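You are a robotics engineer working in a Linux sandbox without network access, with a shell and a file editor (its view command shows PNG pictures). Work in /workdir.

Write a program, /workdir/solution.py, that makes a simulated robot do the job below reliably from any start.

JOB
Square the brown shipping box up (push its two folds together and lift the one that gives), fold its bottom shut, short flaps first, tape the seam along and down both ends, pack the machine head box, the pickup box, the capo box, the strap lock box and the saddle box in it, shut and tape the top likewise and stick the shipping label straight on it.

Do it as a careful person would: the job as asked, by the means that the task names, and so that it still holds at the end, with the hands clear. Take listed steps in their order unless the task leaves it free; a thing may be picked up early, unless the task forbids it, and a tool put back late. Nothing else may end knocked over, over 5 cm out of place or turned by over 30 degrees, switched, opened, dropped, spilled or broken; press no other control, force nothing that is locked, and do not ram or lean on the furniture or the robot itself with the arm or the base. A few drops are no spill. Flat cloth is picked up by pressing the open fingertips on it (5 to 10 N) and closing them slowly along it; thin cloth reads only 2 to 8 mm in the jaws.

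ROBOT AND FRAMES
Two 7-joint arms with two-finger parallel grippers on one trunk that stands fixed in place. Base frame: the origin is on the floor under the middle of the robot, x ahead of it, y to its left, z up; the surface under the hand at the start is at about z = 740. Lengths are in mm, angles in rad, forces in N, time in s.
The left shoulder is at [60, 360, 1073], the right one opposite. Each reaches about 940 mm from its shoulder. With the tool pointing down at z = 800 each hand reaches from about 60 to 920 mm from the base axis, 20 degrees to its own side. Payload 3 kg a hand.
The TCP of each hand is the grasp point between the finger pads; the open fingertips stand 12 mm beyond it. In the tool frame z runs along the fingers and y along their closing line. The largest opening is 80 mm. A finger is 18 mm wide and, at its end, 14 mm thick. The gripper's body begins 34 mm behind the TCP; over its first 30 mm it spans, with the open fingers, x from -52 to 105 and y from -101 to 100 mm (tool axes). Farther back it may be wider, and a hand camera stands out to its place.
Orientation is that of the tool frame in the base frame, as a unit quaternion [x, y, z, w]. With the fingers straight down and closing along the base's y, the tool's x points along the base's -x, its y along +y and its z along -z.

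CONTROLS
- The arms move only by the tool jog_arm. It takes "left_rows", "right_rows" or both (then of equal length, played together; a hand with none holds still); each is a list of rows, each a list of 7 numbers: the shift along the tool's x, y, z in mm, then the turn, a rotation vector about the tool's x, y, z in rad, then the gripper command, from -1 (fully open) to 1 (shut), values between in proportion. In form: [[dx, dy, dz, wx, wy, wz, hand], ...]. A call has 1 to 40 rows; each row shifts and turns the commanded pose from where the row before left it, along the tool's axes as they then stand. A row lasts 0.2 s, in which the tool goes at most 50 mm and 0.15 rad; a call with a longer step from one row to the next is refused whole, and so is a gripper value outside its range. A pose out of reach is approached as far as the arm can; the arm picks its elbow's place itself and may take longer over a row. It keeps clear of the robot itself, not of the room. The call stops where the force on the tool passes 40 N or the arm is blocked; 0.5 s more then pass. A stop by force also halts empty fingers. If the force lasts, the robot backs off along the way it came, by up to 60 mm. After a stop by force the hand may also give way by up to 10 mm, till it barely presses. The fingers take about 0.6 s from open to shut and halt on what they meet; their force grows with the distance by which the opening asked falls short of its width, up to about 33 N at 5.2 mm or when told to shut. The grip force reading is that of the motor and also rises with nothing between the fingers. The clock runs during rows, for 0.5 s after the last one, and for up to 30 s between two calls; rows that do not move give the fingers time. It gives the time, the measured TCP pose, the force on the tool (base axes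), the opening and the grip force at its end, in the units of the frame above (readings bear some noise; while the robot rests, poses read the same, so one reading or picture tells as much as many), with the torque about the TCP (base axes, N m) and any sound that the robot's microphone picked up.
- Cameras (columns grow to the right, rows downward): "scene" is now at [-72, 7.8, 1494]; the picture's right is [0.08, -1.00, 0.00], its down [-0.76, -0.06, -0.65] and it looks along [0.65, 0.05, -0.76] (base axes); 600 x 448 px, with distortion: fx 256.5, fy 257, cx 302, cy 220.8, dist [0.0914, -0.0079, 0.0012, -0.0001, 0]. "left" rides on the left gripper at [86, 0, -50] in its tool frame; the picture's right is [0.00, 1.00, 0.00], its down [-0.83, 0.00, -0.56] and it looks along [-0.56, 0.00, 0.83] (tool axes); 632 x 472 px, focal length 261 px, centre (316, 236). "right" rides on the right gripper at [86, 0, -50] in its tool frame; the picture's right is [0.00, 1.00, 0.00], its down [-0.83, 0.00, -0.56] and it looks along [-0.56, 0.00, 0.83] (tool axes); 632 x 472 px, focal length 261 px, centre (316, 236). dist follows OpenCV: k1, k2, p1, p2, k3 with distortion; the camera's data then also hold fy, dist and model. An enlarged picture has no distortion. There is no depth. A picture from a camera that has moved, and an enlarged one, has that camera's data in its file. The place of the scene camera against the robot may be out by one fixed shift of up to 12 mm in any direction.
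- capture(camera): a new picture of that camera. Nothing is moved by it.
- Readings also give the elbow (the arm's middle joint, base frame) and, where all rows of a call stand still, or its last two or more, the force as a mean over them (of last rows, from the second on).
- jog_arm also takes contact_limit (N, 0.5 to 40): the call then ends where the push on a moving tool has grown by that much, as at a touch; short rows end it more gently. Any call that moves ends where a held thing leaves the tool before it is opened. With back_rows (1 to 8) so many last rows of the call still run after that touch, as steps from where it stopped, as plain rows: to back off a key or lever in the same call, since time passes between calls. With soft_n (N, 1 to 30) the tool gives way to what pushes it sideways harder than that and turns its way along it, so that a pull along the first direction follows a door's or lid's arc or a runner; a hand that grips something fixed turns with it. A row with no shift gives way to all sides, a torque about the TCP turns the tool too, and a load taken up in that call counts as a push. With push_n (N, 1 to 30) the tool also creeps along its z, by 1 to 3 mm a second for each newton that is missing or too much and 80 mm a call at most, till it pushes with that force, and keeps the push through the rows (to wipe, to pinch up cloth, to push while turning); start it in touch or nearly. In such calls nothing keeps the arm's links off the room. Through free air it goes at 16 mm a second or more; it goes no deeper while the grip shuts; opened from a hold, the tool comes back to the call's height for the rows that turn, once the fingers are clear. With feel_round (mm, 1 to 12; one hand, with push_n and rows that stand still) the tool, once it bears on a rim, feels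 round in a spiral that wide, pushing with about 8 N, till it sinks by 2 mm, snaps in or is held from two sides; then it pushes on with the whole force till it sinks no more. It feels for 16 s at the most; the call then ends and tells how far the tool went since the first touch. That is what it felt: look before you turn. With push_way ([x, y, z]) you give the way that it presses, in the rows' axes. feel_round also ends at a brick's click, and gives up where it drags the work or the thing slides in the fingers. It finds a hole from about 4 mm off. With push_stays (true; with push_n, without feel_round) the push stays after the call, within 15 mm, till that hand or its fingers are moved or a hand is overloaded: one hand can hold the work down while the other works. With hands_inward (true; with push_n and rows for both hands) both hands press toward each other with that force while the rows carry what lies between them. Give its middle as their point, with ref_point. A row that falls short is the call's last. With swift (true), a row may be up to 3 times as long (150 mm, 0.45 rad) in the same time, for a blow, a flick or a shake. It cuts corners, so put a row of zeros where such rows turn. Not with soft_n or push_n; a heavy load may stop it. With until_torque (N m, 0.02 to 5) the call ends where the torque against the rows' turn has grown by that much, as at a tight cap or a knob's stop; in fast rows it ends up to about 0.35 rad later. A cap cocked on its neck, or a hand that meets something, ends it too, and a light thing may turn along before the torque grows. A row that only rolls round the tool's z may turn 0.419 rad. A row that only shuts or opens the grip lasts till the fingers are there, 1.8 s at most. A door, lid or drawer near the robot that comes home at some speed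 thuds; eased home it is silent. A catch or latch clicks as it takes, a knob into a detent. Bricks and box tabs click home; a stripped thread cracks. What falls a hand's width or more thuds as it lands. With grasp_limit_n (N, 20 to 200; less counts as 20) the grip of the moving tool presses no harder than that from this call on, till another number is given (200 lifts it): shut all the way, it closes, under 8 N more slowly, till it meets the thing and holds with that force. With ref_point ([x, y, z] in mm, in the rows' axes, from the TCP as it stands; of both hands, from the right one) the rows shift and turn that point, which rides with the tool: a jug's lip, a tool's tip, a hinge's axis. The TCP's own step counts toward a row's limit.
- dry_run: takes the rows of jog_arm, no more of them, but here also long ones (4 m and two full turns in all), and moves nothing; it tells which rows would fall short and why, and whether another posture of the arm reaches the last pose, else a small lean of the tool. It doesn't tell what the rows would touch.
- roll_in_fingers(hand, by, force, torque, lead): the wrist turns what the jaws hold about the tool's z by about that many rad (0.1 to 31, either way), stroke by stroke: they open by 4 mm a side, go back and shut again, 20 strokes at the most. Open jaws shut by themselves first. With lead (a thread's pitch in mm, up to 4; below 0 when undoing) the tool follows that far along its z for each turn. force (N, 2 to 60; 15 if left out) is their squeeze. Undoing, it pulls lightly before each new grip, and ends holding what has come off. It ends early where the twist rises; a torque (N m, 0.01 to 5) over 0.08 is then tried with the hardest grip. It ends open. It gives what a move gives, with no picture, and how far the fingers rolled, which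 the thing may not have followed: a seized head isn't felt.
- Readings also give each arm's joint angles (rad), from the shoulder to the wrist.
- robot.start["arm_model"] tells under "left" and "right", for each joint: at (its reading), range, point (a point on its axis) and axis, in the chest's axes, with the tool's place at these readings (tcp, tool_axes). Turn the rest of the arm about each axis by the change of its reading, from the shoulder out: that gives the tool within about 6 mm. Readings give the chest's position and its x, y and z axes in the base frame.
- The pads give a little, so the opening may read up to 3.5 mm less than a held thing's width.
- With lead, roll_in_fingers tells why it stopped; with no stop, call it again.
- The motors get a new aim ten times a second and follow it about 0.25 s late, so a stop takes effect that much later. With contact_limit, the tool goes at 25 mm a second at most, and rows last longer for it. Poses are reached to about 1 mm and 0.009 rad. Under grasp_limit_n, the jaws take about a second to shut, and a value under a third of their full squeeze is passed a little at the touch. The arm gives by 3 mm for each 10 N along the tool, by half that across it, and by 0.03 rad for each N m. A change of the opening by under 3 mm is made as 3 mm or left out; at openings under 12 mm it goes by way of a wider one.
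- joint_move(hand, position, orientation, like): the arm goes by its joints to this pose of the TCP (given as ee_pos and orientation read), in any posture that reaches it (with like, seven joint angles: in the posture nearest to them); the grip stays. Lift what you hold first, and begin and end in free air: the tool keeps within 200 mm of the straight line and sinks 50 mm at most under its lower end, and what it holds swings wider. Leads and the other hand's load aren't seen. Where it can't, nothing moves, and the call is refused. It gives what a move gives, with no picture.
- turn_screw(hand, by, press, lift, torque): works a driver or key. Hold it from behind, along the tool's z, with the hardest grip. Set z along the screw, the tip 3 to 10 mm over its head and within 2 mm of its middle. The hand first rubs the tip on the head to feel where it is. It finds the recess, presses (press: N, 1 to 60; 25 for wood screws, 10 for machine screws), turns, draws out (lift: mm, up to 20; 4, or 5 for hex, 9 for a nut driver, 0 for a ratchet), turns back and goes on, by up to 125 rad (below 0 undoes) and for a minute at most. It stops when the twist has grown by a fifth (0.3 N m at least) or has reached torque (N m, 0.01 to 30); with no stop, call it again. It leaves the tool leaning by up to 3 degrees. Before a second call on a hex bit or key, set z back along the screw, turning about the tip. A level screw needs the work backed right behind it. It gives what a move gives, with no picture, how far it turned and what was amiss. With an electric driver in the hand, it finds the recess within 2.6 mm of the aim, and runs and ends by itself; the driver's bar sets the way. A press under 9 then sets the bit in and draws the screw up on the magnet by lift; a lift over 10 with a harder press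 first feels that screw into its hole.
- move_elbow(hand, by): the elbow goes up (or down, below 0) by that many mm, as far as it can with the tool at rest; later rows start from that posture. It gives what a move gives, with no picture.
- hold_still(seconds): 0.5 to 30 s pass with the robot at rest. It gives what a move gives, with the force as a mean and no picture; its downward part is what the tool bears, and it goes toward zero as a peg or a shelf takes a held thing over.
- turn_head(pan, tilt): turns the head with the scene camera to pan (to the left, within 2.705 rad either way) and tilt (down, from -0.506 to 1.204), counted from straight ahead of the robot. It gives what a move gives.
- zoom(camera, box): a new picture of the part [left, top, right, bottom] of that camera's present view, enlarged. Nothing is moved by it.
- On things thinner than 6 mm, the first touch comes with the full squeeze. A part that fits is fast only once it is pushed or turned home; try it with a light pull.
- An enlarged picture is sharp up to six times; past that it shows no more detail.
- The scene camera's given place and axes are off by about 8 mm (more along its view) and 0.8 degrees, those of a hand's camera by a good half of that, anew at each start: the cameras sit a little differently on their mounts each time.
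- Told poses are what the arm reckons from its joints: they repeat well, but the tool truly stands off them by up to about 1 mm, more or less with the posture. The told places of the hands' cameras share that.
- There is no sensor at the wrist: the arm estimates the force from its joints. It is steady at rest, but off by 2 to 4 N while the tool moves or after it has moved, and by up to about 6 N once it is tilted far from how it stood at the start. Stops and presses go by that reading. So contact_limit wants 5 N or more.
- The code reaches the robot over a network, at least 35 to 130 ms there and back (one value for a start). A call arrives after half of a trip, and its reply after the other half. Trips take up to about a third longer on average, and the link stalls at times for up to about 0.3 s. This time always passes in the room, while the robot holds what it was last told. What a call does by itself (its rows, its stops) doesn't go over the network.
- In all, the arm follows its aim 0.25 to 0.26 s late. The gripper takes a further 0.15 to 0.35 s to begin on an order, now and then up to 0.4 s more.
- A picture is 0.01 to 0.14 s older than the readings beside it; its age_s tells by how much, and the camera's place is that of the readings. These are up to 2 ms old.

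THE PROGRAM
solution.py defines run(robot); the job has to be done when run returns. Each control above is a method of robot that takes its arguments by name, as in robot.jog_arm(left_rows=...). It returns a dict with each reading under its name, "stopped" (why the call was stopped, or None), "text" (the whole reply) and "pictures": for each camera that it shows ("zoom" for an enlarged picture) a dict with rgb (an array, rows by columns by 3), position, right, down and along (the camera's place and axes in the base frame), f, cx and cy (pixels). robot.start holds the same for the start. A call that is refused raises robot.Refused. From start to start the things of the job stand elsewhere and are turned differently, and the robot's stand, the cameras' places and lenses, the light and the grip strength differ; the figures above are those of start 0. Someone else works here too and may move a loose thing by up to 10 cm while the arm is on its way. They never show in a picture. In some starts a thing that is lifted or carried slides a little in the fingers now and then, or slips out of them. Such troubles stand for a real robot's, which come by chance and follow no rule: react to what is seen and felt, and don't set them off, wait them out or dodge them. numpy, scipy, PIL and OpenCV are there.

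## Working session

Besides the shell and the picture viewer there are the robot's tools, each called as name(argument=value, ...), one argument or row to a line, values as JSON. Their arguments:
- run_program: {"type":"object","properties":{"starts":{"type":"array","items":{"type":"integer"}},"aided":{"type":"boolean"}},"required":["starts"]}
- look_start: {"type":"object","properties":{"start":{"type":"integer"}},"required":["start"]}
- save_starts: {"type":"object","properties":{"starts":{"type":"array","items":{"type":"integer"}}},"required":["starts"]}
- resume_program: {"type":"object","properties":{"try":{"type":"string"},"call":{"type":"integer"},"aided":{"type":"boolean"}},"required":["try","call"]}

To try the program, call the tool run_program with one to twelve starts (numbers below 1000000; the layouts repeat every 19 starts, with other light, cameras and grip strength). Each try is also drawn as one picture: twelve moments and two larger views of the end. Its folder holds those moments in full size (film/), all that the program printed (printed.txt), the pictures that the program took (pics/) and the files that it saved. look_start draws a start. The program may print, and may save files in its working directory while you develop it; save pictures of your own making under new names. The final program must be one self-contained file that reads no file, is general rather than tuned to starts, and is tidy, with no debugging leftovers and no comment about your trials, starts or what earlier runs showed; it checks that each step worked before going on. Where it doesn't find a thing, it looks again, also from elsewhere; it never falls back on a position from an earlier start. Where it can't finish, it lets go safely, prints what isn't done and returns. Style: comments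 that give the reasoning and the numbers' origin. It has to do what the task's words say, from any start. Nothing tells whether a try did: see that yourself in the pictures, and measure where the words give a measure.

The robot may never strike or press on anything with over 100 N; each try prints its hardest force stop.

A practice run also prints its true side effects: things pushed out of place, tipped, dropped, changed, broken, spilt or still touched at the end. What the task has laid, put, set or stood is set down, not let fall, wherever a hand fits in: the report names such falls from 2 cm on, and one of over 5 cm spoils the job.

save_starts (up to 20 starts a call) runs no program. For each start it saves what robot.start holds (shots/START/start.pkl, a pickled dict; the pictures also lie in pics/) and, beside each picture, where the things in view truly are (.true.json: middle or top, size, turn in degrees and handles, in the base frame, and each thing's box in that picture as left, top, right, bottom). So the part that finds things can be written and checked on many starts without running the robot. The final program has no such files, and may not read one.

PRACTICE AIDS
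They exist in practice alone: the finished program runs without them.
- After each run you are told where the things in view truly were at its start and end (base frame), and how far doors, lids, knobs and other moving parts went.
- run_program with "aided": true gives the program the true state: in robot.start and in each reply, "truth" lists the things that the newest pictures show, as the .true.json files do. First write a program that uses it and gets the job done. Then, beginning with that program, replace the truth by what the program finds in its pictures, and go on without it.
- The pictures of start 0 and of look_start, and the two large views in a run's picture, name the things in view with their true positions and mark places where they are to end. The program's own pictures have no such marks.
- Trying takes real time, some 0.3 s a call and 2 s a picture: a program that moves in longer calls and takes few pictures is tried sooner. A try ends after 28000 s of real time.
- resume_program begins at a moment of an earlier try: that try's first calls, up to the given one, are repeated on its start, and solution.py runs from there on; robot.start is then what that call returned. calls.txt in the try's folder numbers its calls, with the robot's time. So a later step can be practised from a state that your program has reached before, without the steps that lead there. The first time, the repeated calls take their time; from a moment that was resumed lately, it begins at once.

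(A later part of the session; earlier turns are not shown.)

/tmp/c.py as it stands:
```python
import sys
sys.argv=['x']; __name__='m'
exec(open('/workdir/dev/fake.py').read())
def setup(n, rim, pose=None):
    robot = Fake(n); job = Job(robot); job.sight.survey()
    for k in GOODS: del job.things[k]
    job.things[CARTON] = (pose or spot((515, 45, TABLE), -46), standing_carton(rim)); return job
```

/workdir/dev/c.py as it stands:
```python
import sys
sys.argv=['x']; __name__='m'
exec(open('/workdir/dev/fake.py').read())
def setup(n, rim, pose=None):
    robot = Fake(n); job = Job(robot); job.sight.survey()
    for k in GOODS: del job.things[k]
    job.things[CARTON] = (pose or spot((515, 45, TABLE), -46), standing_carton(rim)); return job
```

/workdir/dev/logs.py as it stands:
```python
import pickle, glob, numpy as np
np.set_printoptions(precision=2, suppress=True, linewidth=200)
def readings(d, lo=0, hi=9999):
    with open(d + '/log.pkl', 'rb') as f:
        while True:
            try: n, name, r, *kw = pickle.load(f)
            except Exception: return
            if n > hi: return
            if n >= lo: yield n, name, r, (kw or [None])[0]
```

```bash
cd /workdir; cat src/c_rig.py; cat dev/truth.py | head -150
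```

```text
# ---------------------------------------------------------------- driving the robot

ROW_STEP, ROW_TURN = 45.0, 0.14   # a little under the limits of a row
GENTLY = 3.5                      # the step at which a hand lands; at 12 the arm's swing alone strikes with 40 N
PARKED = {"left": np.array([0.1, -1.1, 0.0, 2.65, 0.0, 1.55, 0.1]),
          "right": np.array([-0.5, -1.1, 0.0, 2.65, 0.0, 1.55, -0.5])}


class Rig:
    """Moves the hands along poses in the base frame and keeps the latest readings."""

    def __init__(self, robot):
        self.robot, self.reply = robot, robot.start
        self.room = Room()
        self.planner = Planner(robot.start, self.room)
        # Rows count from the commanded pose, which under load is not the measured one.
        self.aim = {hand: self.pose(hand) for hand in HANDS}
        self.jaws = {hand: self.opening(hand) for hand in HANDS}
        self.heard = ""   # the sounds since a step last began to listen

    def pose(self, hand):
        return (np.array(self.reply[hand + "_ee_pos"], float),
                Rotation.from_quat(self.reply[hand + "_orientation"]).as_matrix())

    def force(self, hand):
        return np.array(self.reply[hand + "_contact_force"], float)

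    def opening(self, hand):
        return float(self.reply[hand + "_grip_width"])

    def joints(self):
        return {hand: np.array(self.reply[hand + "_joint angles"], float) for hand in HANDS}

    def play(self, rows, **options):
        """Plays rows {hand: rows}, 40 to a call; returns why it stopped, or None."""
        for i in range(0, len(next(iter(rows.values()))), 40):
            self.reply = self.robot.jog_arm(**{hand + "_rows": r[i:i + 40] for hand, r in rows.items()}, **options)
            self.heard += self.reply.get("heard", "")
            if self.reply["stopped"]:
                break
        return self.reply["stopped"]

    def move(self, paths, step=ROW_STEP, turn=ROW_TURN, last=None, jaws=None, may_stop=False, **options):
        """Takes the hands through waypoints {hand: poses}, opened to jaws {hand: mm}.

        step and turn are the most for one row, which lasts 0.2 s; last is the step on the last leg.
        """
        self.jaws.update(jaws or {})
        dense, _ = densify({hand: [self.aim[hand]] + p for hand, p in paths.items()}, step, turn, last)
        rows = {}
        for hand, poses in dense.items():
            self.planner.guard(hand, self.joints()[hand], poses)
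            grip = float(np.clip(1 - self.jaws[hand] / 40, -1, 1))
            rows[hand] = [[*map(float, a[1].T @ (b[0] - a[0])), *map(float, turn_between(a[1], b[1])), grip]
                          for a, b in zip([self.aim[hand]] + poses, poses)]
        stopped = self.play(rows, **options)
        for hand, poses in dense.items():
            off = np.linalg.norm(poses[-1][0] - self.pose(hand)[0])
            askew = np.linalg.norm(turn_between(poses[-1][1], self.pose(hand)[1]))
            if not stopped and (off > 20 or askew > 0.15):   # more than the arm gives under 40 N
                stopped = f"the {hand} hand fell short by {off:.0f} mm and {askew:.2f} rad"
        for hand, poses in dense.items():
            self.aim[hand] = self.pose(hand) if stopped else poses[-1]
            self.planner.arms[hand].opening = self.opening(hand)
        if stopped and not may_stop:
            raise Failed(stopped)
        return stopped

    def grip(self, jaws, **options):
        """Sets the openings {hand: mm} with the tools at rest, and waits for the fingers."""
        self.move({hand: [self.aim[hand]] * 3 for hand in jaws}, jaws=jaws, may_stop=True, **options)

    def take(self, widths, squeeze=200):
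        """Shuts the hands on things {hand: width}; tells whether each holds something that wide."""
        self.grip({hand: 0 for hand in widths}, grasp_limit_n=squeeze)
        return all(self.holds(hand, width) for hand, width in widths.items())

    def holds(self, hand, width):
        # The pads give by up to 3.5 mm; empty jaws read nothing.
        return max(width - 5, 0.6) < self.opening(hand) < width + 4

    def press(self, hand, way, force, most):
        """Edges a hand along a way until it pushes with that force; returns how far it went.

        The force is estimated from the joints and is only steady at rest, with an offset that depends
        on the last move. So it is read between steps, against its value after the first of them.
        """
        start, gone, idle = self.aim[hand], 1.5, None
        while gone <= most:
            self.move({hand: [shifted(start, gone * way)] * 2})
            idle = self.force(hand) if idle is None else idle
            missing = force - (idle - self.force(hand)) @ way
            if missing < 0.1 * force:
                return gone
            gone += float(np.clip(0.35 * missing, 1.5, 3.0))   # the arm gives by 0.3 mm or more for each N
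        raise Failed(f"the {hand} hand met nothing to press on")

    def back_off(self, hand, holding):
        """Gets a hand clear of whatever it is at: an empty one opens and draws back, then it rises."""
        for stroke in range(6):
            centres, radii, link = self.planner.arms[hand].balls(self.joints()[hand][None])
            if self.room.gaps(centres[:, link > 4], radii[link > 4]).min() > ARM_GAP:
                break
            first = stroke == 0 and not holding
            with suppress(Failed):
                if first:
                    self.grip({hand: min(80, self.opening(hand) + 20)})
                way = -self.aim[hand][1][:, 2] if first else Z
                self.move({hand: [shifted(self.aim[hand], 45 * way)]}, step=15, may_stop=True)

    def leg(self, hand, q, pose=None, splits=2):
        """One joint move to the posture q; a move that the robot refuses is tried in halves."""
        p, R = pose or self.planner.arms[hand].pose(q)
        try:
            self.reply = self.robot.joint_move(hand=hand, position=p.tolist(), like=q.tolist(),
                                               orientation=Rotation.from_matrix(R).as_quat().tolist())
        except self.robot.Refused:
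            return (splits > 0 and self.leg(hand, (self.joints()[hand] + q) / 2, None, splits - 1)
                    and self.leg(hand, q, pose, splits - 1))
        self.aim[hand] = self.pose(hand) if self.reply["stopped"] else (p, R)
        if self.reply["stopped"]:
            raise Failed(self.reply["stopped"])
        return True

    def swing(self, hand, goal, pose=None):
        """Goes by the joints, through free air, into the posture goal, which reaches pose; tells whether it could."""
        for attempt in range(5):
            way = self.planner.way(hand, self.joints(), goal, direct=attempt == 0)
            if way is None:
                break
            chain = [self.joints()[hand]]
            for q in way:   # short legs, so that the robot's own way is the one that was checked
                chain += list(np.linspace(chain[-1], q, 2 + int(np.abs(q - chain[-1])[:6].max() / 1.0))[1:])
            if all(self.leg(hand, q, pose if q is chain[-1] else None) for q in chain[1:]):
                # The robot leans towards a posture of its own by some 0.1 rad, more than the longest plans allow.
                # Asked for as much on the other side, it lands on the goal.
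                off = goal - self.joints()[hand]
                if pose and 0.03 < np.abs(off).max() < 0.4:
                    self.leg(hand, goal + off, pose, splits=0)
                return True
        return False

    def swing_each(self, goals):
        """Takes the arms to their goals {hand: (posture, pose)}, in that order unless one is in the other's way.

        Returns those that found no way.
        """
        waiting = list(goals)
        while hand := next((hand for hand in waiting if self.swing(hand, *goals[hand])), None):
            waiting.remove(hand)
        return waiting

    def parking(self, hands):
        """The goals that fold idle arms back over their own bases, out of the other's way and the head camera's."""
        return {hand: (PARKED[hand], None) for hand in hands if np.abs(self.joints()[hand] - PARKED[hand]).max() > 0.25}

    def park(self, hands=HANDS):
        if self.swing_each(self.parking(hands)):
            raise Failed("there is no free way for the arms")

    def select(self, plans, jaws, touch=(), stay=(), ample=0.3):
        """Of the plans {key: phases}, the first that has room to spare, else the roomiest: (reserve, key, postures).

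        jaws are the openings that the plans begin with. Hands in stay keep their posture; an arm that
        has no part in a plan is taken as parked.
        """
        best = (-9, None, None)
        for key, phases in plans.items():
            now = {hand: q if hand in stay or hand in chain(phases) else PARKED[hand]
                   for hand, q in self.joints().items()}
            for hand in HANDS:
                self.planner.arms[hand].opening = jaws.get(hand, self.opening(hand))
            start = {**{hand: poses[:1] for hand, poses in phases[0].items()},
                     **{hand: [self.aim[hand]] for hand in stay if hand in chain(phases)}}
            spare, postures = self.planner.choose([start, dict(phases[0]), *phases[1:]], now, touch, stay)
            if spare > best[0]:
                best = (spare, key, postures)
            if spare > ample:
                break
        for hand in HANDS:
            self.planner.arms[hand].opening = self.opening(hand)
        return best

    def unfit(self, phases):
        """The arms that cannot play a plan from the postures they are in; the left one, till it begins afresh."""
        afresh = next((k for k, phase in enumerate(phases) if k and isinstance(phase, Afresh)), None)
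        paths = {hand: [self.aim[hand]] + [pose for phase in part for pose in phase.get(hand, [])]
                 for hand, part in zip(HANDS, (phases[:afresh], phases))}
        return [hand for hand, poses in paths.items() if poses[1:] and self.planner.arms[hand].follow(
            self.joints()[hand][None], densify({hand: poses}, 30, 0.12)[0][hand])[1] < -0.8]

    def set_elbow(self, hand, phases):
        """Raises or lowers an elbow, with the tool at rest, if the arm then has more to spare in a plan."""
        arm, now = self.planner.arms[hand], self.joints()[hand][None]
        poses = densify({hand: [self.aim[hand]] * 2 + chain(phases)[hand]}, 30, 0.12)[0][hand]
        tracks, reserve = arm.follow(now + np.outer([0, -0.2, 0.2, -0.4, 0.4], arm.elbow_way(now, poses[0])), poses)
        if reserve[0] < min(0.5, reserve.max() - 0.2):
            turns, shifts = arm.frames(tracks[[0, reserve.argmax()], 0])
            was, goal = (turns[:, 2] @ arm.points[3] + shifts[:, 2])[:, 2]
            self.reply = self.robot.move_elbow(hand=hand, by=float(goal - was))

    def ready(self, plans, jaws, touch=(), stay=()):
        """Brings the hands to the start of the best plan, in postures that serve for all of it; returns its key."""
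        for arm in self.planner.arms.values():
            arm.shunned = np.zeros((0, 7))
        for attempt in range(5):
            _, key, postures = self.select(plans, jaws, touch, stay)
            if postures is None or attempt == 4:
                raise Failed("no posture of the arms serves for the move")
            first, now = plans[key][0], self.joints()
            hands = [hand for hand in HANDS if hand in first and hand not in stay]
            if (self.planner.mutual(postures["left"][None], now["right"][None])
                    < self.planner.mutual(now["left"][None], postures["right"][None])):
                hands.reverse()   # the arm whose goal is not in the other's way goes first
            goals = {**self.parking(hand for hand in HANDS if hand not in (*stay, *chain(plans[key]))),
                     **{hand: (postures[hand], first[hand][0]) for hand in hands}}
            amiss = self.swing_each(goals) or [hand for hand in self.unfit(plans[key]) if hand not in stay]
            if not amiss:
                break
            for hand in amiss:
                self.planner.arms[hand].shunned = np.vstack([self.planner.arms[hand].shunned, postures[hand]])
        change = {hand: width for hand, width in jaws.items()
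                  if hand in hands and abs(width - self.jaws[hand]) > 1}
        if change:
            self.grip(change)
        return key

# ---- development: aided harness
import copy, sys, re
FROM = None      # (run folder, step) to resume from
UNTIL = 99; SKIP = ()
SAVE = True
TRUTH = {}
def tline():
    out = []
    for n, t in TRUTH.items():
        if n == 'brown shipping box': out.append('BOX %s y%s t%s' % (t['centre'], t['yaw'], t['tilt']))
        elif n.startswith('brown shipping box ') and 'now' in t and 'back wall' not in n and abs(t['now']) > 1.5: out.append(''.join(w[0] for w in n.split()[3:]) + ':%g' % t['now'])
    return ' '.join(sorted(out))
REPLAY = None    # (run, call): feed that run's replies up to the call
def run_dir(run): return glob.glob('/workdir/runs/%03d_start%s' % (run if isinstance(run, tuple) else (run, '*')))[0]
def packed(r):
    if isinstance(r, str): return r
    return dict(r, pictures={c: dict(p, rgb=cv2.imencode('.png', np.ascontiguousarray(p['rgb']))[1].tobytes()) for c, p in r.get('pictures', {}).items()})
def unpack(r):
    if isinstance(r, str): return r
    return dict(r, pictures={c: dict(p, rgb=cv2.imdecode(np.frombuffer(p['rgb'], np.uint8), 1)) for c, p in r.get('pictures', {}).items()})
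def read_log(run):
    out = {}
    with open(run_dir(run) + '/log.pkl', 'rb') as f:
        while True:
            try: n, name, r, *_ = pickle.load(f)
            except EOFError: return out
            out[n] = (name, r)
class Spy:
    def __init__(s, robot, n=0): s.robot = robot; s.start = robot.start; s.Refused = robot.Refused; s.n = n; s.last = robot.start; s.log = open('log.pkl', 'wb'); s.old = {n: x for n, x in read_log(REPLAY[0]).items() if n <= REPLAY[1]} if REPLAY else {}
    def __getattr__(s, name):
        f = getattr(s.robot, name)
        def call(**kw):
            if s.n + 1 in s.old:
                was, r = s.old[s.n + 1]; assert was == name, ('replay differs', s.n + 1, was, name); r = unpack(r)
            else:
                try: r = f(**kw)
                except s.Refused as e: r = str(e)
            s.n += 1; pickle.dump((s.n, name, packed(r), kw), s.log); s.log.flush()
            if isinstance(r, str): print('   REFUSED', name, r[:200]); raise s.Refused(r)
            for t in r.get('truth', []): TRUTH[t['name']] = t
            if 'left_joint angles' in r:
                s.last = r
                extra = [l for l in r['text'].split('\n') if l and not (l.split(':')[0] in r and l.startswith(('left', 'right', 'clock', 'chest', 'head', 'stops so far', 'hardest press')))]
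                if extra: print('   NOTE #%d' % s.n, name, [e[:200] for e in extra])
                if name == 'move_elbow': print('   elbow #%d' % s.n, kw, r[kw['hand'] + '_joint angles'], r[kw['hand'] + '_elbow'], r[kw['hand'] + '_contact_force'])
                if name == 'joint_move':
                    d = np.abs(np.array(r[kw['hand'] + '_joint angles']) - kw['like']).max()
                    if d > 0.1: print('   posture off by %.2f' % d)
            return r
        return call
def plain(x):
    if isinstance(x, SmallBox): return {'__box': tuple(x)}
    if isinstance(x, Solid): return {'__solid': dict(x.__dict__)}
    if isinstance(x, Unknown): return {'__unknown': dict(x.__dict__)}
    if isinstance(x, dict): return {k: plain(v) for k, v in x.items()}
    if isinstance(x, (list, tuple)): return type(x)(plain(v) for v in x)
    return x
def rich(x):
    if isinstance(x, dict) and '__box' in x: return SmallBox(*x['__box'])
    if isinstance(x, dict) and '__unknown' in x: u = Unknown((), ()); u.__dict__.update(x['__unknown']); return u
    if isinstance(x, dict) and '__solid' in x: d = x['__solid']; return Solid(d['pose'][0], d['half'], d['colour'], d['pose'][1], d['round'], d.get('vague', False))
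    if isinstance(x, dict): return {k: rich(v) for k, v in x.items()}
    if isinstance(x, (list, tuple)): return type(x)(rich(v) for v in x)
    return x
def true_carton(pose, shear, lying):
    """(pose, shear) of the carton by the truth, in the frame nearest to the expected one"""
    t = TRUTH.get('brown shipping box'); w = TRUTH.get('brown shipping box left wall', {}).get('now'); b = TRUTH.get('brown shipping box back wall', {}).get('now')
    if w is None and b is not None: w = 180 - b
    if t is None: return None
    if lying: return compose(spot([*t['centre'][:2], TABLE], t['yaw']), spot((-115, 0, 0))), w or shear
    h = heading(pose[1][:, 0]); yaw = h + wrap(t['yaw'] - h, 180); R = rot(Z, yaw)
    s = shear if w is None else min((w, 180 - w), key=lambda a: abs(a - shear) + (0 if a == w else 0.01))
    if w is not None and abs(w - 90) < 15: s = w if (t['centre'][2] > 830) else 180 - w
    c = np.array([*t['centre'][:2], TABLE]); d = R @ (HALF_SHORT * rot(Z, s) @ X + BOARD / 2 * Y)
    return (min((c + d, c - d), key=lambda p: np.linalg.norm(p - pose[0])), R), s
def pack_view(v): return dict(rgb=cv2.imencode('.png', v.raw)[1].tobytes(), pic=v.pic, balls=v.balls, camera=v.camera, error=v.error.values.copy(), mat=v.mat)
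_View = View.__init__; SHOWN = []
def view_init(v, camera, picture, error, mat, balls):
    _View(v, camera, picture, error, mat, balls); v.raw = np.ascontiguousarray(picture['rgb']); v.pic = {k: x for k, x in picture.items() if k != 'rgb'}; v.mat = mat
    SHOWN.append(v)
View.__init__ = view_init
def record(sight, kind, name, **more):
    g = sight.rig
    if SAVE: pickle.dump(plain(dict(kind=kind, name=name, views=[pack_view(v) for v in SHOWN], things=dict(sight.things), truth=dict(TRUTH), call=g.robot.n, **more)), open('look_%04d.pkl' % g.robot.n, 'wb'))
def versus(name, pose, solids, shear=None):
    if name == CARTON:
        got = true_carton(pose, shear or JOB.shear, corners(pose, solids)[:, 2].max() < TABLE + 185 and pose[0][2] < TABLE + 1 and abs(corners(ORIGIN, solids).mean(0)[0]) > 50); new = got and got[0]
    else: new = true_pose(name, TRUTH)
    if new is None: return 'no truth'
    c = corners(ORIGIN, solids).mean(0) * [1, 1, 0]
    return 'ERR %s %.1f' % (local(pose, place(new, c))[:2] - c[:2], wrap(heading(new[1][:, 0]) - heading(pose[1][:, 0]), 180 if name in GOODS else 360))
_look, _held, _survey = Sight.look, Sight.held, Sight.survey
def told_look(s, name, *a, **k):
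    before = s.things[name]; TRUTH.clear(); SHOWN.clear(); t0 = time.time(); m = _look(s, name, *a, **k); quiet = sys._getframe(1).f_code.co_name == 'look_round'
    if quiet and (not m or apart(before[0], m.pose())[0] < 6): return m
    record(s, 'look', name, before=before)
    if not m: print('   look #%d %s UNSEEN %s' % (s.rig.robot.n, name, [v.camera for v in SHOWN])); return m
    print('   look #%d %s %s share %.2f of %.0f moved %s %.1f' % (s.rig.robot.n, name, ''.join(v.camera[0] for v in SHOWN), m.share(), m.shown, local(before[0], m.pose()[0])[:2], wrap(heading(m.pose()[1][:, 0]) - heading(before[0][1][:, 0]))),
          m.values[6:] if len(m.values) > 6 else '', versus(name, m.pose(), m.solids(), m.values[6] if len(m.values) == 7 else None), tline() if name == CARTON else '', '%.0fs' % (time.time() - t0))
    return m
def told_held(s, name, hand, solids, grip):
    TRUTH.clear(); SHOWN.clear(); new = _held(s, name, hand, solids, grip); tool = s.rig.pose(hand); pose = compose(tool, inverse(new))
    record(s, 'held', name, tool=tool, grip=grip, solids=solids); t = TRUTH.get('red tape gun' if name == TAPE_GUN else name); d = compose(grip, inverse(new))
    print('   held #%d' % s.rig.robot.n, name, 'UNSEEN' if new is grip else ('shift %s turn %s' % (d[0], np.degrees(turn_between(np.eye(3), d[1])))), 'ERR %s' % (local(pose, t['centre']) - ([-141.5, 50.5, 0] if name == TAPE_GUN else solids[0].pose[0])) if t else '')
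    return new
_fit = fit
def fit(views, models, *a, **k):
    if len(models) > 2: JOB.sight.models = models
    return _fit(views, models, *a, **k)
def told_survey(s):
    JOB.sight.models = []; _survey(s); TRUTH.update(layout_things(LAYOUT))
    say('survey', ' '.join('%s %s (%.2f)' % (m.name[:4], '%d %d %.1f' % (*m.pose()[0][:2], heading(m.pose()[1][:, 0])) if m.name in (BENCH, LEAFLET) else versus(m.name, m.pose(), m.solids())[4:], m.share()) for m in s.models)); del s.models
    print({c: e.values for c, e in s.errors.items()})
Sight.look, Sight.held, Sight.survey = told_look, told_held, told_survey
def which_layout(start):
    m = re.search(r'start(\d+)', os.getcwd())
    if m: return int(m.group(1)) % 19
    return min(range(19), key=lambda n: np.linalg.norm(np.array(pickle.load(open('/workdir/shots/%d/start.pkl' % n, 'rb'))['right_ee_pos']) - start['right_ee_pos']))
_move = Rig.move; TRACE = [True]; PEEK = [False]
def peek(g, tag=''):
    TRUTH.clear(); g.robot.capture(camera='scene'); print('      peek #%d' % g.robot.n, tag, tline())
def traced(g, paths, *a, **k):
    try: return _move(g, paths, *a, **k)
    finally:
        if TRACE[0]:
            fr = sys._getframe(1); tag = fr.f_code.co_name
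            while fr.f_code.co_name in ('grip', 'take', 'press', 'go', 'along_wall', 'ready', '<genexpr>'): fr = fr.f_back
            r = g.reply; src = SOURCE[fr.f_lineno - 1].strip().replace('rig.', '')[:34]
            print('  %4.0f #%d %-34s' % (r['clock'], g.robot.n, src), ' | '.join('%s F%s d%s T%.2f w%.1f' % (h[0], g.force(h), g.pose(h)[0] - g.aim[h][0], np.array(r.get(h + '_torque', [0, 0, 0])) @ JOB.things[CARTON][0][1][:, 1] if CARTON in JOB.things else 0, g.opening(h)) for h in HANDS if h in paths or np.linalg.norm(g.force(h)) > 5))
            if PEEK[0] and tag not in ('press', 'grip'): peek(g)
Rig.move = traced
_select = Rig.select
def told(g, plans, *a, **k):
    r = _select(g, plans, *a, **k)
    if sys._getframe(1).f_code.co_name == 'ready': print('   plan', r[1], '%.1f' % r[0])
    return r
Rig.select = told
SOURCE = open('solution.py').read().split('\n') if os.path.exists('solution.py') else []
def state(job):
    g = job.rig
    return plain(dict(n=g.robot.n, things=dict(job.things), wall=g.room.wall, front=g.room.front, aim=g.aim, jaws=g.jaws, load={h: g.planner.arms[h].load for h in HANDS}, layout=LAYOUT,
                      job={k: v for k, v in job.__dict__.items() if k not in ('rig', 'sight', 'things', 'room')}, sight={k: v for k, v in job.sight.__dict__.items() if k not in ('rig', 'things', 'job')},
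                      start={k: v for k, v in g.robot.start.items() if k != 'truth'}, reply={k: v for k, v in g.reply.items() if k not in ('pictures', 'truth')}))
def say(*a): sys.__stdout__.write(' '.join(map(str, a)) + '\n'); print(*a)
def make(robot):
    global LAYOUT, JOB
    sys.stdout = open('trace.txt', 'w', buffering=1)
    spy = Spy(robot); first = 0
    if FROM:
```

```bash
cd /workdir; cat src/e_sight.py
```

```text
# ---------------------------------------------------------------- seeing
# A thing is found roughly by its colours; then its model's outline is drawn onto the edges in the pictures.

# Each colour as log(red / blue), log(green / the two) and log brightness, less those of the bench's mat.
# That takes out each camera's cast and exposure. Brightness counts little, because of shadows.
COLOURS = {"mat": [(0, 0, -0.2)], "brown": [(0.87, 0.03, -0.3)], "orange": [(1.48, 0.15, -0.1)],
           "yellow": [(1.48, 0.36, 0), (1.04, 0.22, -0.6)], "red": [(1.4, -0.44, -0.3), (1.1, -0.4, -1.0)],
           "green": [(0.16, 0.34, -0.7)], "blue": [(-0.48, 0, -0.7)], "purple": [(0.09, -0.36, -0.3), (0, -0.27, -1.0)],
           "white": [(0.38, 0, 0.45)], "grey": [(0.4, -0.02, -0.4)], "black": [(0.17, -0.03, -1.1), (0.24, -0.02, -0.5)]}
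COLOUR_WEIGHTS = np.float32([16, 32, 4])

# How far a thing may be off in x, y, z (mm) and about them (degrees): on the bench, and between the pads.
ON_BENCH, IN_HAND = (15, 15, 0, 0, 0, 6), (6, 0, 6, 0, 6, 0)
CAMERA_ERRORS = {"scene": (11, 11, 14, 0.8, 0.8, 0.8), **{hand: (4, 4, 6, 0.5, 0.5, 0.5) for hand in HANDS}}
# By how much, in mm, a camera's picture may still be off once its error is known.
CAMERA_PLAY = {"scene": 2.5, **dict.fromkeys(HANDS, 0.8)}
# The share of a thing's outline that has to be found, and that at which the search for it ends.
SEEN, SURE = 0.5, 0.8
STRAY = 120.0   # how far someone else may have moved a thing, with a margin


def camera_pose(picture):
    axes = np.column_stack([picture["right"], picture["down"], picture["along"]])
    return np.array(picture["position"], float), Rotation.from_matrix(axes).as_matrix()


def nudged(pose, by):
    return compose(pose, (by[:3], Rotation.from_rotvec(by[3:6], degrees=True).as_matrix()))


def tints(rgb):
    red, green, blue = np.moveaxis(np.log(rgb + 8.0), -1, 0)
    return np.stack([red - blue, green - (red + blue) / 2, (red + green + blue) / 3], axis=-1)


class Unknown:
    """Values that a fit varies, with what is expected of them; a spread of 0 holds one fixed."""

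    def __init__(self, values, spreads):
        self.expected, self.spreads = np.array(values, float), np.array(spreads, float)
        self.values = self.expected.copy()


class Model(Unknown):
    """A thing in a fit: how far it is off a pose, and the angles that its shape is made from."""

    def __init__(self, name, pose, shape, angles=(), free=ON_BENCH):
        super().__init__([0] * 6 + [*angles], [*free] + [15] * len(angles))
        self.name, self.start, self.shape = name, pose, shape
        self.shown = self.matched = 0.0   # how much of its outline should show, and how much was found there

    def pose(self):
        return nudged(self.start, self.values)

    def solids(self):
        return self.shape(*self.values[6:])

    def share(self):
        return self.matched / (self.shown + 20)


class View:
    """A picture without distortion, with its colours told apart and the arms' balls at that moment."""

    def __init__(self, camera, picture, error, mat, balls):
        self.camera, self.told, self.error, self.balls = camera, camera_pose(picture), error, balls
        self.f, self.centre = picture["f"], np.array([picture["cx"], picture["cy"]]) - 0.5
        self.rgb = cv2.GaussianBlur(picture["rgb"].astype(np.float32), (0, 0), 0.8)
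        self.size = np.array(self.rgb.shape[1::-1])
        found = (tints(self.rgb) - mat).astype(np.float32)
        like = [sum(np.exp(-np.sqrt((found - tint) ** 2 @ COLOUR_WEIGHTS ** 2)) for tint in np.float32(shades))
                for shades in COLOURS.values()]
        self.maps = dict(zip(COLOURS, np.uint8(like / np.sum(like, axis=0) * 255 + 0.5)))

    def pose(self):
        return nudged(self.told, self.error.values)

    def pixels(self, points):
        points = local(self.pose(), points)
        return self.centre + self.f * points[..., :2] / np.maximum(points[..., 2:], 1e-3)

    def map(self, colour):
        """How surely each pixel has one of the colours named."""
        return sum(self.maps[word].astype(np.float32) for word in colour.split()) / 255

    @staticmethod
    def read(image, pixels):
        return cv2.remap(image, pixels.astype(np.float32), None, cv2.INTER_LINEAR)

    def shows(self, points):
        """Whether points are in the picture and not behind an arm."""
        eye, axes = self.pose()
        depth = np.linalg.norm(points - eye, axis=1, keepdims=True)
        pixels, centres, radii = self.pixels(points), self.balls[:, :3] - eye, self.balls[:, 3]
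        along = (points - eye) / depth @ centres.T
        nearest = np.clip(along, 0, depth - 10)
        return (np.all((pixels > 6) & (pixels < self.size - 7), axis=1) & ((points - eye) @ axes[:, 2] > 20)
                & np.all(nearest * (nearest - 2 * along) + (centres ** 2).sum(axis=1) > radii ** 2, axis=1))

    def outline(self, solids, others, spacing):
        """Points at which the solids should show against another colour.

        For each: its part, its place in that, its pixel, the outward normal, the mm of a pixel, the edge's direction.
        """
        parts = [(k, *solid.edges(spacing)) for k, solid in enumerate(solids) if not solid.vague]
        part = np.concatenate([[k] * len(own) for k, own, _ in parts]).astype(int)
        own = np.vstack([own / solids[k].half for k, own, _ in parts])
        points = np.vstack([place(solids[k].pose, own) for k, own, _ in parts])
        along = np.vstack([along @ solids[k].pose[1].T for k, _, along in parts])
        eye, axes = self.pose()
        depth = np.linalg.norm(points - eye, axis=1)
        rays = (points - eye) / depth[:, None]
        across = np.cross(rays, along)
        sine = np.linalg.norm(across, axis=1)
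        across /= sine[:, None] + 1e-9
        pixels, scale = self.pixels(points), (points - eye) @ axes[:, 2] / self.f
        # Just inside the edge the part itself has to be met first, and for a few pixels outside nothing like it.
        everything = solids + others
        words = [set((solid.colour or "").split()) for solid in everything]
        alike = np.array([[bool(a & b) for b in words] + [False] for a in words[:len(solids)]])
        sides, usable = np.zeros(len(part)), self.shows(points) & (sine > 0.35)
        for side in (-1, 1):
            good = usable.copy()
            for offset in (-0.3, 0.3, 1 + 3 * scale):
                ways = rays + side * (offset / depth)[:, None] * across
                reach = np.array([solid.hits(eye, ways) for solid in everything] + [np.full(len(part), 9e3)])
                first = reach.argmin(axis=0)
                good &= (first == part if np.all(offset < 0)
                         else ~alike[part, first] & (reach.min(axis=0) > depth - 3 - 2 * offset))
            sides[good] = side
        run = self.pixels(points + along) - pixels
        normals = run[:, ::-1] * [1, -1] / (np.linalg.norm(run, axis=1, keepdims=True) + 1e-9)
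        normals *= np.sign(((self.pixels(points + sides[:, None] * across) - pixels) * normals).sum(1))[:, None]
        return [values[sides != 0] for values in (part, own, pixels, normals, scale, along @ axes)]

    def steps_along(self, colour, pixels, normals, reach):
        """Where, within reach pixels along the normals, the colour ends: the offsets, and whether it clearly does."""
        offsets = np.arange(-math.ceil(reach.max()) - 5, math.ceil(reach.max()) + 6)
        lines = pixels[:, None] + offsets[:, None] * normals[:, None]
        sums = np.cumsum(self.read(self.map(colour), lines), axis=1)
        drop = (2 * sums[:, 4:-4] - sums[:, :-8] - sums[:, 8:]) / 4
        offsets = offsets[4:-4] + 0.5
        drop *= np.all((lines > 0) & (lines < self.size - 1), axis=2)[:, 8:] * (np.abs(offsets) <= reach[:, None] + 1)
        best = (drop * (1 - 0.3 * np.abs(offsets) / (reach[:, None] + 1))).argmax(axis=1)
        found = offsets[best]
        # The edge itself lies where the colours of its two sides are mixed half and half.
        for _ in range(2):
            line = self.read(self.rgb, pixels[:, None] + (found[:, None] + steps(-3, 3, 0.5))[..., None] * normals[:, None])
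            rise = np.diff(line, axis=1)
            rise = np.maximum((rise * (line[:, -1] - line[:, 0])[:, None]).sum(axis=2), 1e-3) ** 2
            found = found + rise @ steps(-2.75, 2.75, 0.5) / rise.sum(axis=1)
        return found, drop[np.arange(len(best)), best] > 0.4


def fit(views, models, things, reaches, cameras=()):
    """Draws the models onto the edges in the views, seeking them within less and less mm.

    The cameras' errors given are varied too.
    """
    unknowns = [(u, i) for u in (*models, *cameras) for i in np.flatnonzero(u.spreads)]
    for reach in reaches:
        placed = {name: moved(solids, pose) for name, (pose, solids) in things.items()}
        placed.update({model.name: moved(model.solids(), model.pose()) for model in models})
        rows, first = [], 0
        for m, model in enumerate(models):
            solids = placed[model.name]
            others = [s for name, parts in placed.items() if name != model.name for s in parts if s.colour]
            spacing = np.clip(np.ptp(corners(ORIGIN, solids), axis=0).max() / 25, 6, 30)
            for v, view in enumerate(views):
                part, own, pixels, normals, scale, along = view.outline(solids, others, spacing)
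                for colour in {solids[k].colour for k in part}:
                    k = np.array([solids[k].colour == colour for k in part])
                    off, clear = view.steps_along(colour, pixels[k], normals[k], np.clip(reach / scale[k], 3, 60))
                    # Each edge found puts its point on a plane through the camera.
                    planes = np.cross(np.insert(pixels[k] + off[:, None] * normals[k] - view.centre, 2, view.f, axis=1), along[k])
                    planes /= np.linalg.norm(planes, axis=1, keepdims=True)
                    rows.append(np.column_stack([[[m, v, spacing]] * k.sum(), first + part[k], clear, scale[k], own[k], planes]))
            first += len(solids)
        rows = np.vstack(rows + [np.zeros((0, 12))])
        m, v, _, part, clear = rows[:, :5].T.astype(int)

        def misses():
            parts = [compose(model.pose(), (s.pose[0], s.pose[1] * s.half)) for model in models for s in model.solids()]
            (p, R), (eye, axes) = ([np.array(x)[k] for x in zip(*poses)]
                                   for poses, k in ((parts, part), ([view.pose() for view in views], v)))
            return np.einsum("na,nab,nb->n", p + np.einsum("nab,nb->na", R, rows[:, 6:9]) - eye, axes, rows[:, 9:])

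        miss, slopes = misses(), []
        for u, i in unknowns:   # in units of the spreads
            u.values[i] += 0.01 * u.spreads[i]
            slopes.append((misses() - miss) / 0.01)
            u.values[i] -= 0.01 * u.spreads[i]
        slopes, change = np.array(slopes).T, np.zeros(len(unknowns))
        off = np.array([(u.values[i] - u.expected[i]) / u.spreads[i] for u, i in unknowns])
        # An edge is good to half a pixel and half a mm, and errs alike over some 40 mm.
        error = np.hypot(0.5, 0.5 * rows[:, 5])
        for tolerance in (reach, reach / 2, *[reach / 4] * 5):
            weights = clear * rows[:, 2] / 40 / error ** 2 / (1 + (miss + slopes @ change) ** 2 / (tolerance ** 2 + error ** 2)) ** 2
            change = -np.linalg.solve(slopes.T * weights @ slopes + np.eye(len(off)), slopes.T @ (weights * miss) + off)
        for (u, i), by in zip(unknowns, change):
            u.values[i] += by * u.spreads[i]
    good = rows[:, 2] * clear * (np.abs(miss + slopes @ change) < 3 * error)
    for k, model in enumerate(models):
        model.shown, model.matched = rows[m == k, 2].sum(), good[m == k].sum()


def likely_poses(views, solids, points, yaws, others=()):
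    """The upright poses at those points in which the solids best fill their colours, three that lie apart.

    What the other solids cover in the pictures does not count, and a second colour only close to the first.
    """
    scores = np.zeros((len(yaws), len(points)))
    for view in views:
        free = np.ones(view.rgb.shape[:2], np.float32)
        for solid in others:
            hull = np.clip(view.pixels(solid.corners), -3000, 3000).astype(np.int32)
            cv2.fillConvexPoly(free, cv2.convexHull(hull), 0)
        near = np.ones([1 + 2 * int(15 * view.f / np.linalg.norm(points.mean(axis=0) - view.told[0]))] * 2)
        for solid in solids:
            first = view.map(solid.colour.split()[0])
            image = np.minimum(view.map(solid.colour), cv2.dilate(cv2.blur(first, (3, 3)), near))
            image = cv2.GaussianBlur(free * (0.3 * first + 0.7 * image), (0, 0), 1.5)
            # Points over its broadest face, the upper one if it lies flat.
            own = grid(np.zeros(3), *((0.95, 0.22) if solid.half.max() > 200 else (0.85, 0.43 if len(solids) < 6 else 0.85)))
            own = own / np.maximum(np.linalg.norm(own, axis=1, keepdims=True) * solid.round / 0.85, 1) + Z
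            own = place(solid.pose, np.roll(own, (2 if solid.round else np.argmin(solid.half)) + 1, axis=1) * solid.half)
            for other in solids:   # not those that lie under a part of another colour
                own = own[(other.gaps(own + 0.7 * Z) > 0.7) | (other.colour == solid.colour)]
            for k, yaw in enumerate(yaws):
                scores[k] += view.read(image, view.pixels(points[:, None] + own @ rot(Z, yaw).T)).mean(axis=1)
    poses = []
    for _ in range(3):
        k, i = np.unravel_index(scores.argmax(), scores.shape)
        poses.append(spot(points[i], yaws[k]))
        scores[np.ix_(np.abs(wrap(yaws - yaws[k])) < 25, np.linalg.norm(points - points[i], axis=1) < 30)] = -1
    return poses


def viewing(hand, mount, point, yaw, distance, tilt):
    """The hand's camera looking at a point from a distance, tilted from straight down towards a heading."""
    camera = rot(Z, yaw) @ rot(Y, 34 - tilt) @ frame(-Z, -X) @ mount[1]   # it looks 34 degrees off the fingers
    return [{hand: [compose((point - distance * camera[:, 2], camera), inverse(mount))]}]


class Sight:
    """Finds the things and keeps the room's record of them true. The head is never turned."""

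    def __init__(self, rig):
        self.rig, self.things = rig, rig.room.things
        self.lenses = rig.robot.start["pictures"]
        self.mounts = {hand: compose(inverse(rig.pose(hand)), camera_pose(self.lenses[hand])) for hand in HANDS}
        self.errors = {camera: Unknown([0] * 6, spreads) for camera, spreads in CAMERA_ERRORS.items()}
        self.mats = {}

    def picture(self, camera, points):
        """A camera's picture, enlarged to hold the points; None if they are not in its view."""
        lens = self.lenses[camera]
        pose = camera_pose(lens) if camera == "scene" else compose(self.rig.pose(camera), self.mounts[camera])
        points = local(nudged(pose, self.errors[camera].values), points)
        rays = points[points[:, 2] > 10, :2] / points[points[:, 2] > 10, 2:]
        if camera == "scene":
            rays = rays * (1 + lens["dist"][0] * (rays ** 2).sum(axis=1, keepdims=True))
        size = np.array(lens["rgb"].shape[1::-1], float)
        pixels = rays * lens["f"] + [lens["cx"], lens["cy"]]
        if np.all((pixels > 0) & (pixels < size), axis=1).sum() < 0.2 * len(points):
            return None
        low, high = np.clip(pixels, 0, size).min(axis=0), np.clip(pixels, 0, size).max(axis=0)
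        half = size / 2 * np.clip(((high - low) / size).max() * 1.15 + 0.04, 1 / 6, 1)
        middle = np.clip((low + high) / 2, half, size - half)
        box = [int(v) for v in (*(middle - half), *(middle + half))]
        return self.rig.robot.zoom(camera=camera, box=box)["pictures"]["zoom"]

    def views(self, points, cameras=None):
        """The views of those cameras that have the points before them."""
        found = []
        for camera in cameras or self.mats:
            picture = self.picture(camera, points)
            if picture is None:
                continue
            if camera not in self.mats:   # a camera's first picture is a wide one, with the mat as its bluest part
                tint = tints(cv2.blur(picture["rgb"].astype(np.float32), (5, 5))).reshape(-1, 3)
                bluest = np.median(tint[tint[:, 0] <= np.percentile(tint[:, 0], 15)], axis=0)
                self.mats[camera] = np.median(tint[np.abs(tint - bluest)[:, :2].max(axis=1) < 0.07], axis=0)
            balls = []
            for hand, q in self.rig.joints().items():
                centres, radii, link = self.rig.planner.arms[hand].balls(q[None], loaded=False)
                balls.append(np.column_stack([centres[0], radii])[(link == 8) | (hand != camera)])
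            found.append(View(camera, picture, self.errors[camera], self.mats[camera], np.vstack(balls)))
        return found

    def round_about(self, name, cameras=None):
        """Views of a thing's noted place and of all that it may have been moved to."""
        return self.views(np.vstack([corners(*self.things[name]) + 90 * way for way in (X, -X, Y, -Y)]), cameras)

    def over_bench(self, cameras=None):
        return self.views(self.on_mat(), cameras)

    def on_mat(self):
        points = grid(np.zeros(3), MAT_HALF[1], 10)
        return place(self.things[BENCH][0], points[np.abs(points[:, 0]) < MAT_HALF[0]])

    def sweep(self, views, name, points):
        """A thing's likely poses with its middle over one of the points."""
        (_, R), solids = self.things[name]
        hull = corners(ORIGIN, solids)
        centred = spot(-np.array([*hull.mean(axis=0)[:2], hull[:, 2].min()]))
        others = [solid for other, (pose, parts) in self.things.items() if other != name
                  for solid in moved(parts, pose) if solid.colour not in (None, "mat")]
        yaws = heading(R[:, 0]) + steps(-THINGS[name][1], THINGS[name][1], 7.5)
        own = [solid for solid in moved(solids, centred) if solid.colour]
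        return [compose(pose, centred) for pose in likely_poses(views, own, points, yaws, others)]

    def fit(self, views, model, reaches):
        """Fits one model, with each view given its camera's play."""
        for view in views:
            view.error = Unknown(view.error.values, [CAMERA_PLAY[view.camera]] * 3 + [0] * 3)
        fit(views, [model], self.things, reaches, [view.error for view in views])
        for view in views:
            view.error = self.errors[view.camera]

    def look(self, name, shape=None, guesses=((),), cameras=None):
        """Looks at a thing, and round about if it is not at its noted place. Notes and gives its fit, or gives None.

        With a shape, the angles that this is made from are measured too, starting from each of the guesses.
        """
        pose, solids = self.things[name]
        views, hull, models = self.round_about(name, cameras), corners(pose, solids), []
        reach = np.clip(np.ptp(hull, axis=0).max() / 12, 16, 32)

        def attempt(pose, angles):
            if not any(model.share() > SURE for model in models):
                models.append(Model(name, pose, shape or (lambda: solids), angles))
                self.fit(views, models[-1], (reach, reach / 2, 5, 3))

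        for angles in guesses:
            attempt(pose, angles)
        best = max(models, key=Model.share)
        if best.share() < SURE:
            for other in self.sweep(views, name, grid(np.array([*hull.mean(axis=0)[:2], hull[:, 2].min()]), STRAY, 8)):
                attempt(other, guesses[0])
            # A thing only counts as moved on a clear sight of it: an arm may just hide its noted place.
            best = max([best] + [model for model in models if model.share() > best.share() + 0.1
                                 and model.share() > 0.6 and model.matched > 150], key=Model.share)
        if best.share() > SEEN:
            best.views, self.things[name] = views, (best.pose(), best.solids())
            return best
        return None

    def scan(self, name, cameras, *form):
        """Looks at the places on the whole bench that are most like a thing; gives its fit or None."""
        noted, found = self.things[name], []
        for pose in self.sweep(self.over_bench(cameras), name, self.on_mat()):
            if not any(model.share() > SURE or apart(pose, model.pose())[0] < 60 for model in found):
                self.things[name] = (pose, noted[1])
                found += filter(None, [self.look(name, *form, cameras=cameras)])
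        best = max(found, key=Model.share, default=None)
        self.things[name] = (best.pose(), best.solids()) if best else noted
        return best

    def face(self, hand, point, yaw):
        """Brings a hand's camera high over a point, looking a little towards a heading."""
        self.rig.ready({(turn, tilt): viewing(hand, self.mounts[hand], point, yaw + turn, 350, tilt)
                        for tilt in (25, 35, 15) for turn in (0, 20, -20, 40, -40)}, {})

    def seek(self, name, *form):
        """Searches for a thing with the head, the arms out of its way, and then with each hand from above."""
        self.rig.park()
        found = self.scan(name, ["scene"], *form)
        for hand, y in zip(HANDS, (250, -150)):
            if not found:
                self.face(hand, np.array([620, y, TABLE + 60]), 0)
                found = self.scan(name, [hand], *form)
        if not found:
            raise Failed(f"the {name} is not to be seen")
        return found

    def find(self, name, *form):
        """Looks at a thing, from elsewhere if need be; gives the angles of its shape."""
        return (self.look(name, *form) or self.seek(name, *form)).values[6:]

    def look_round(self):
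        """Brings the record of the loose things up to date, as far as the head sees them; tells whether one has been moved."""
        before = {name: pose for name, (pose, _) in self.things.items() if name in THINGS and name != CARTON}
        for name in before:
            self.look(name, cameras=["scene"])
        return any(apart(pose, self.things[name][0])[0] > 20 for name, pose in before.items())

    def held(self, name, hand, solids, grip):
        """The hand's pose in the frame of the thing it holds, which may have slid or turned between the pads."""
        tool, own = self.rig.pose(hand), moved(solids, inverse(grip))
        model = Model(name, tool, lambda: own, free=IN_HAND)
        self.fit(self.views(corners(tool, own)), model, (16, 8, 5, 3))
        return compose(grip, compose(inverse(model.pose()), tool)) if model.share() > SEEN else grip

    def survey(self):
        """Finds the bench and all things on it, and works out how each camera truly sits.

        The cameras' told places would be 25 mm off at the bench. Seen by each hand from two sides,
        the flat carton ties all of them to the arms, to about 1 mm.
        """
        rig = self.rig
        rig.park()
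        self.things.clear()
        self.things[BENCH] = (spot((700, 40, TABLE)), MAT)
        views = self.over_bench(["scene"])
        pose = likely_poses(views, MAT[:1], grid(self.things[BENCH][0][0], 240), steps(-24, 24, 3))[0]
        models = [Model(BENCH, pose, lambda: MAT, free=(50, 50, 0, 0, 0, 6))]
        fit(views, models, self.things, (120, 60, 30, 12, 6), [self.errors["scene"]])
        if models[0].share() < SEEN:
            raise Failed("the bench is not to be seen")
        self.things[BENCH] = (models[0].pose(), MAT)
        rig.room.bound(models[0].pose(), MAT_HALF)
        for name, (solids, _) in THINGS.items():
            self.things[name] = (spot(-TABLE * Z, -90), solids)   # out of the way until it is found
            models.append(self.seek(name))
            views += models[-1].views
        folds = place(self.things[CARTON][0], [[30, 0, 0], [370, 0, 0]])
        for hand, point, side in zip(HANDS, folds, (-1, 1)):
            for yaw in (90 * side, -90 * side):
                self.face(hand, point, yaw)
                views += self.over_bench([hand])
        rig.park()
        fit(views, models[1:2], self.things, (35, 20, 10), self.errors.values())
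        for model in models:
            fit(views[:1], [model], self.things, (25, 12))
        fit(views, models, self.things, (8, 4, 3), self.errors.values())
        self.things.update({model.name: (model.pose(), model.solids()) for model in models})
        rig.room.bound(models[0].pose(), MAT_HALF)
        for model in models[1:]:
            if model.share() < SEEN:
                self.find(model.name)
```

```bash
cd /workdir; sed -n 150,200p dev/truth.py; cat dev/revive.py; grep -n "== step 2" -A28 runs/100_start88/trace.txt | cut -c1-230
```

```text
    if FROM:
        st = rich(pickle.load(open(run_dir(FROM[0]) + '/step_%02d.pkl' % FROM[1], 'rb'))); first = FROM[1]; LAYOUT = st['layout']
        spy.start = st['start']; spy.n = st['n']
    else: LAYOUT = which_layout(robot.start)
    JOB = job = Job(spy); g = job.rig
    if FROM:
        job.things.update(st['things']); g.room.wall, g.room.front, g.aim, g.jaws, g.reply = st['wall'], st['front'], st['aim'], st['jaws'], st['reply']
        for h in HANDS: g.planner.arms[h].load = st['load'][h]; g.planner.arms[h].opening = g.opening(h)
        job.__dict__.update(st['job']); job.sight.__dict__.update(st['sight'])
        if job.gun_place is None: job.gun_place = job.where(TAPE_GUN)
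        print('resumed at clock', robot.start.get('clock'), 'saved', g.reply['clock'])
    return job, first
def before(job, i): pass
_print = print
def run(robot):
    global print
    job, first = make(robot); t0 = time.time()
    def print(*a):
        _print(*a)
        if isinstance(a[0], str) and a[0].startswith(('Could not', 'The label')): sys.__stdout__.write('#%d %s\n' % (job.rig.robot.n, a[0][:200]))
    for i, step in enumerate(job.steps()):
        if i < first or i in SKIP: continue
        pickle.dump(state(job), open('step_%02d.pkl' % i, 'wb'))
        if i > UNTIL: break
        print('== step %d at call %d, clock %.0f, real %.0f: %s' % (i, job.rig.robot.n, job.rig.reply['clock'], time.time() - t0, step[0])); before(job, i)
        if not job.do(*step): say('FAILED step', i); break
    peek(job.rig, 'end')
"""a Job on the kinematic fake in the state of a run: job = revive('093_start60', step, call)"""
exec(open('/workdir/dev/c.py').read()); exec(open('/workdir/dev/logs.py').read())
_src = open('/workdir/dev/truth.py').read(); exec(_src[_src.index('def rich'):_src.index('def true_carton')])
def revive(run, step, call=None):
    d = '/workdir/runs/' + run; st = rich(pickle.load(open(d + '/step_%02d.pkl' % step, 'rb'))); robot = Fake(st['layout']); robot.start = dict(st['start'])
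    robot.arms = {h: Arm(robot.start['arm_model'][h], np.array(robot.start['chest position'])) for h in HANDS}
    job = Job(robot); g = job.rig; job.things.update(st['things']); g.room.wall, g.room.front, g.jaws = st['wall'], st['front'], st['jaws']; job.__dict__.update(st['job'])
    r = [x[2] for x in readings(d, 0, call or st['n']) if not isinstance(x[2], str) and 'left_joint angles' in x[2]][-1]
    for h in HANDS: robot.q[h] = np.array(r[h + '_joint angles']); robot.w[h] = g.jaws[h] = r[h + '_grip_width']; robot.aim[h] = g.aim[h] = robot.arms[h].pose(robot.q[h])
    g.reply = robot.reply(); return job
31:== step 2 at call 55, clock 111, real 563: open the flat carton
32-   plan (25,) -0.3
33-   posture off by 0.18
34-   129 #69 key = self.ready({key: within(befo l F[-2.   0.   0.6] d[-0.1  0.1 -0.2] T0.10 w39.8 | r F[ 1.1  0.4 -0.5] d[ 0.2 -0.1  0.1] T0.00 w10.3
35-   look #72 carton slr share 0.95 of 1292 moved [-1.1  0.3] -0.1  ERR [-0.   0.9] 0.1 BOX [372.0, 176.0, 742.0] y-91.0 t0 lw:2 rw:2 4s
36-   132 #73 move(chain([over, near]))          l F[-0.2 -1.4  0.9] d[-0.5  0.1  0.1] T0.20 w39.8 | r F[0.4 1.3 1.1] d[-0.5 -0.4  0.8] T-0.11 w10.3
37-   134 #74 move(down, contact_limit=12)       l F[-0.5 -2.4  1.3] d[0.1 0.  0.2] T0.21 w39.8 | r F[0.7 2.1 3.9] d[-0.  -0.2  1.6] T-0.11 w10.3
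38-   145 #76 move(push)                         l F[-0.7  7.6  2.1] d[0.7 2.  0.1] T-0.53 w39.8 | r F[ 1.9 -5.3 11. ] d[ 0.1 -0.5  2.7] T-0.02 w10.3
39-   NOTE #77 jog_arm ['the left forearm leant on something, up to 53 N', 'stopped in row 8 (left hand): the arm was blocked (forearm on something outside); the commanded pose is now the measured one']
40-   147 #77 move(away)                         l F[-1.4 -0.7  0.7] d[0. 0. 0.] T0.14 w39.8 | r F[ 0. -1. -1.] d[0. 0. 0.] T-0.13 w10.3
41-Could not open the flat carton: stopped in row 8 (left hand): the arm was blocked (forearm on something outside); the commanded pose is now the measured one.
42-   150 #79 self.grip({hand: min(80, self.open l F[-1.5  0.9 -0.1] d[-0.1  1.1  0.2] T-0.09 w59.8
43-   151 #80 self.move({hand: [shifted(self.aim l F[-0.8 -0.4  0. ] d[-0.3  1.2  0.2] T0.09 w59.8
44-   plan (-190, 0, -1) 0.8
45-   199 #96 key = self.ready({key: within(befo r F[-0.4  1.1 -1.4] d[-0.4  0.1  0.2] T0.02 w50.4
46-   look #99 tape gun slr share 0.78 of 1645 moved [-0.8 -0.9] -0.3  ERR [0.8 0.2] 0.4  4s
47-   202 #100 move(chain([over, near]))          r F[ 0.9  0.7 -0.5] d[-0.1 -0.3  0. ] T-0.09 w50.4
48-   204 #101 move(down, contact_limit=12)       r F[-0.8  1.3  0.7] d[ 0.3 -0.4  0. ] T-0.10 w50.4
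49-   206 #102 if not take({"right": HANDLE_WIDTH r F[-0.8  1.5  1.1] d[ 0.2 -0.4  0. ] T-0.26 w22.0
50-   208 #103 move(drag, step=6, turn=0.04)      r F[1.4 2.6 0.2] d[-0.2 -0.7 -0.3] T-0.27 w22.0
51-   210 #104 grip({"right": 50})                r F[ 0.5  2.3 -0.4] d[-0.3 -0.7 -0.4] T-0.22 w49.9
52-   211 #105 move(lift)                         r F[ 0.1  1.6 -0.9] d[-0.4 -0.2  0. ] T-0.15 w49.9
53-   look #108 tape gun slr share 0.85 of 1539 moved [ 0.1 -0.7] 0.1  ERR [0.3 0.6] 0.0  2s
54-   plan (25,) 0.2
55-   255 #116 key = self.ready({key: within(befo l F[-1.  -0.1  1.5] d[0.2 0.  0.3] T0.12 w38.9 | r F[-0.1 -0.3  0.4] d[-0.2 -0.3  0.3] T0.02 w9.9
56-   look #119 carton UNSEEN ['scene', 'left', 'right']
57-   look #126 carton s share 0.56 of 874 moved [ 2.  25.6] -4.6  ERR [  5.  -46.4] -0.3 BOX [338.0, 171.0, 742.0] y-96.0 t0 lw:23.1 3s
58-   plan (25,) 0.6
59-   posture off by 0.11
```

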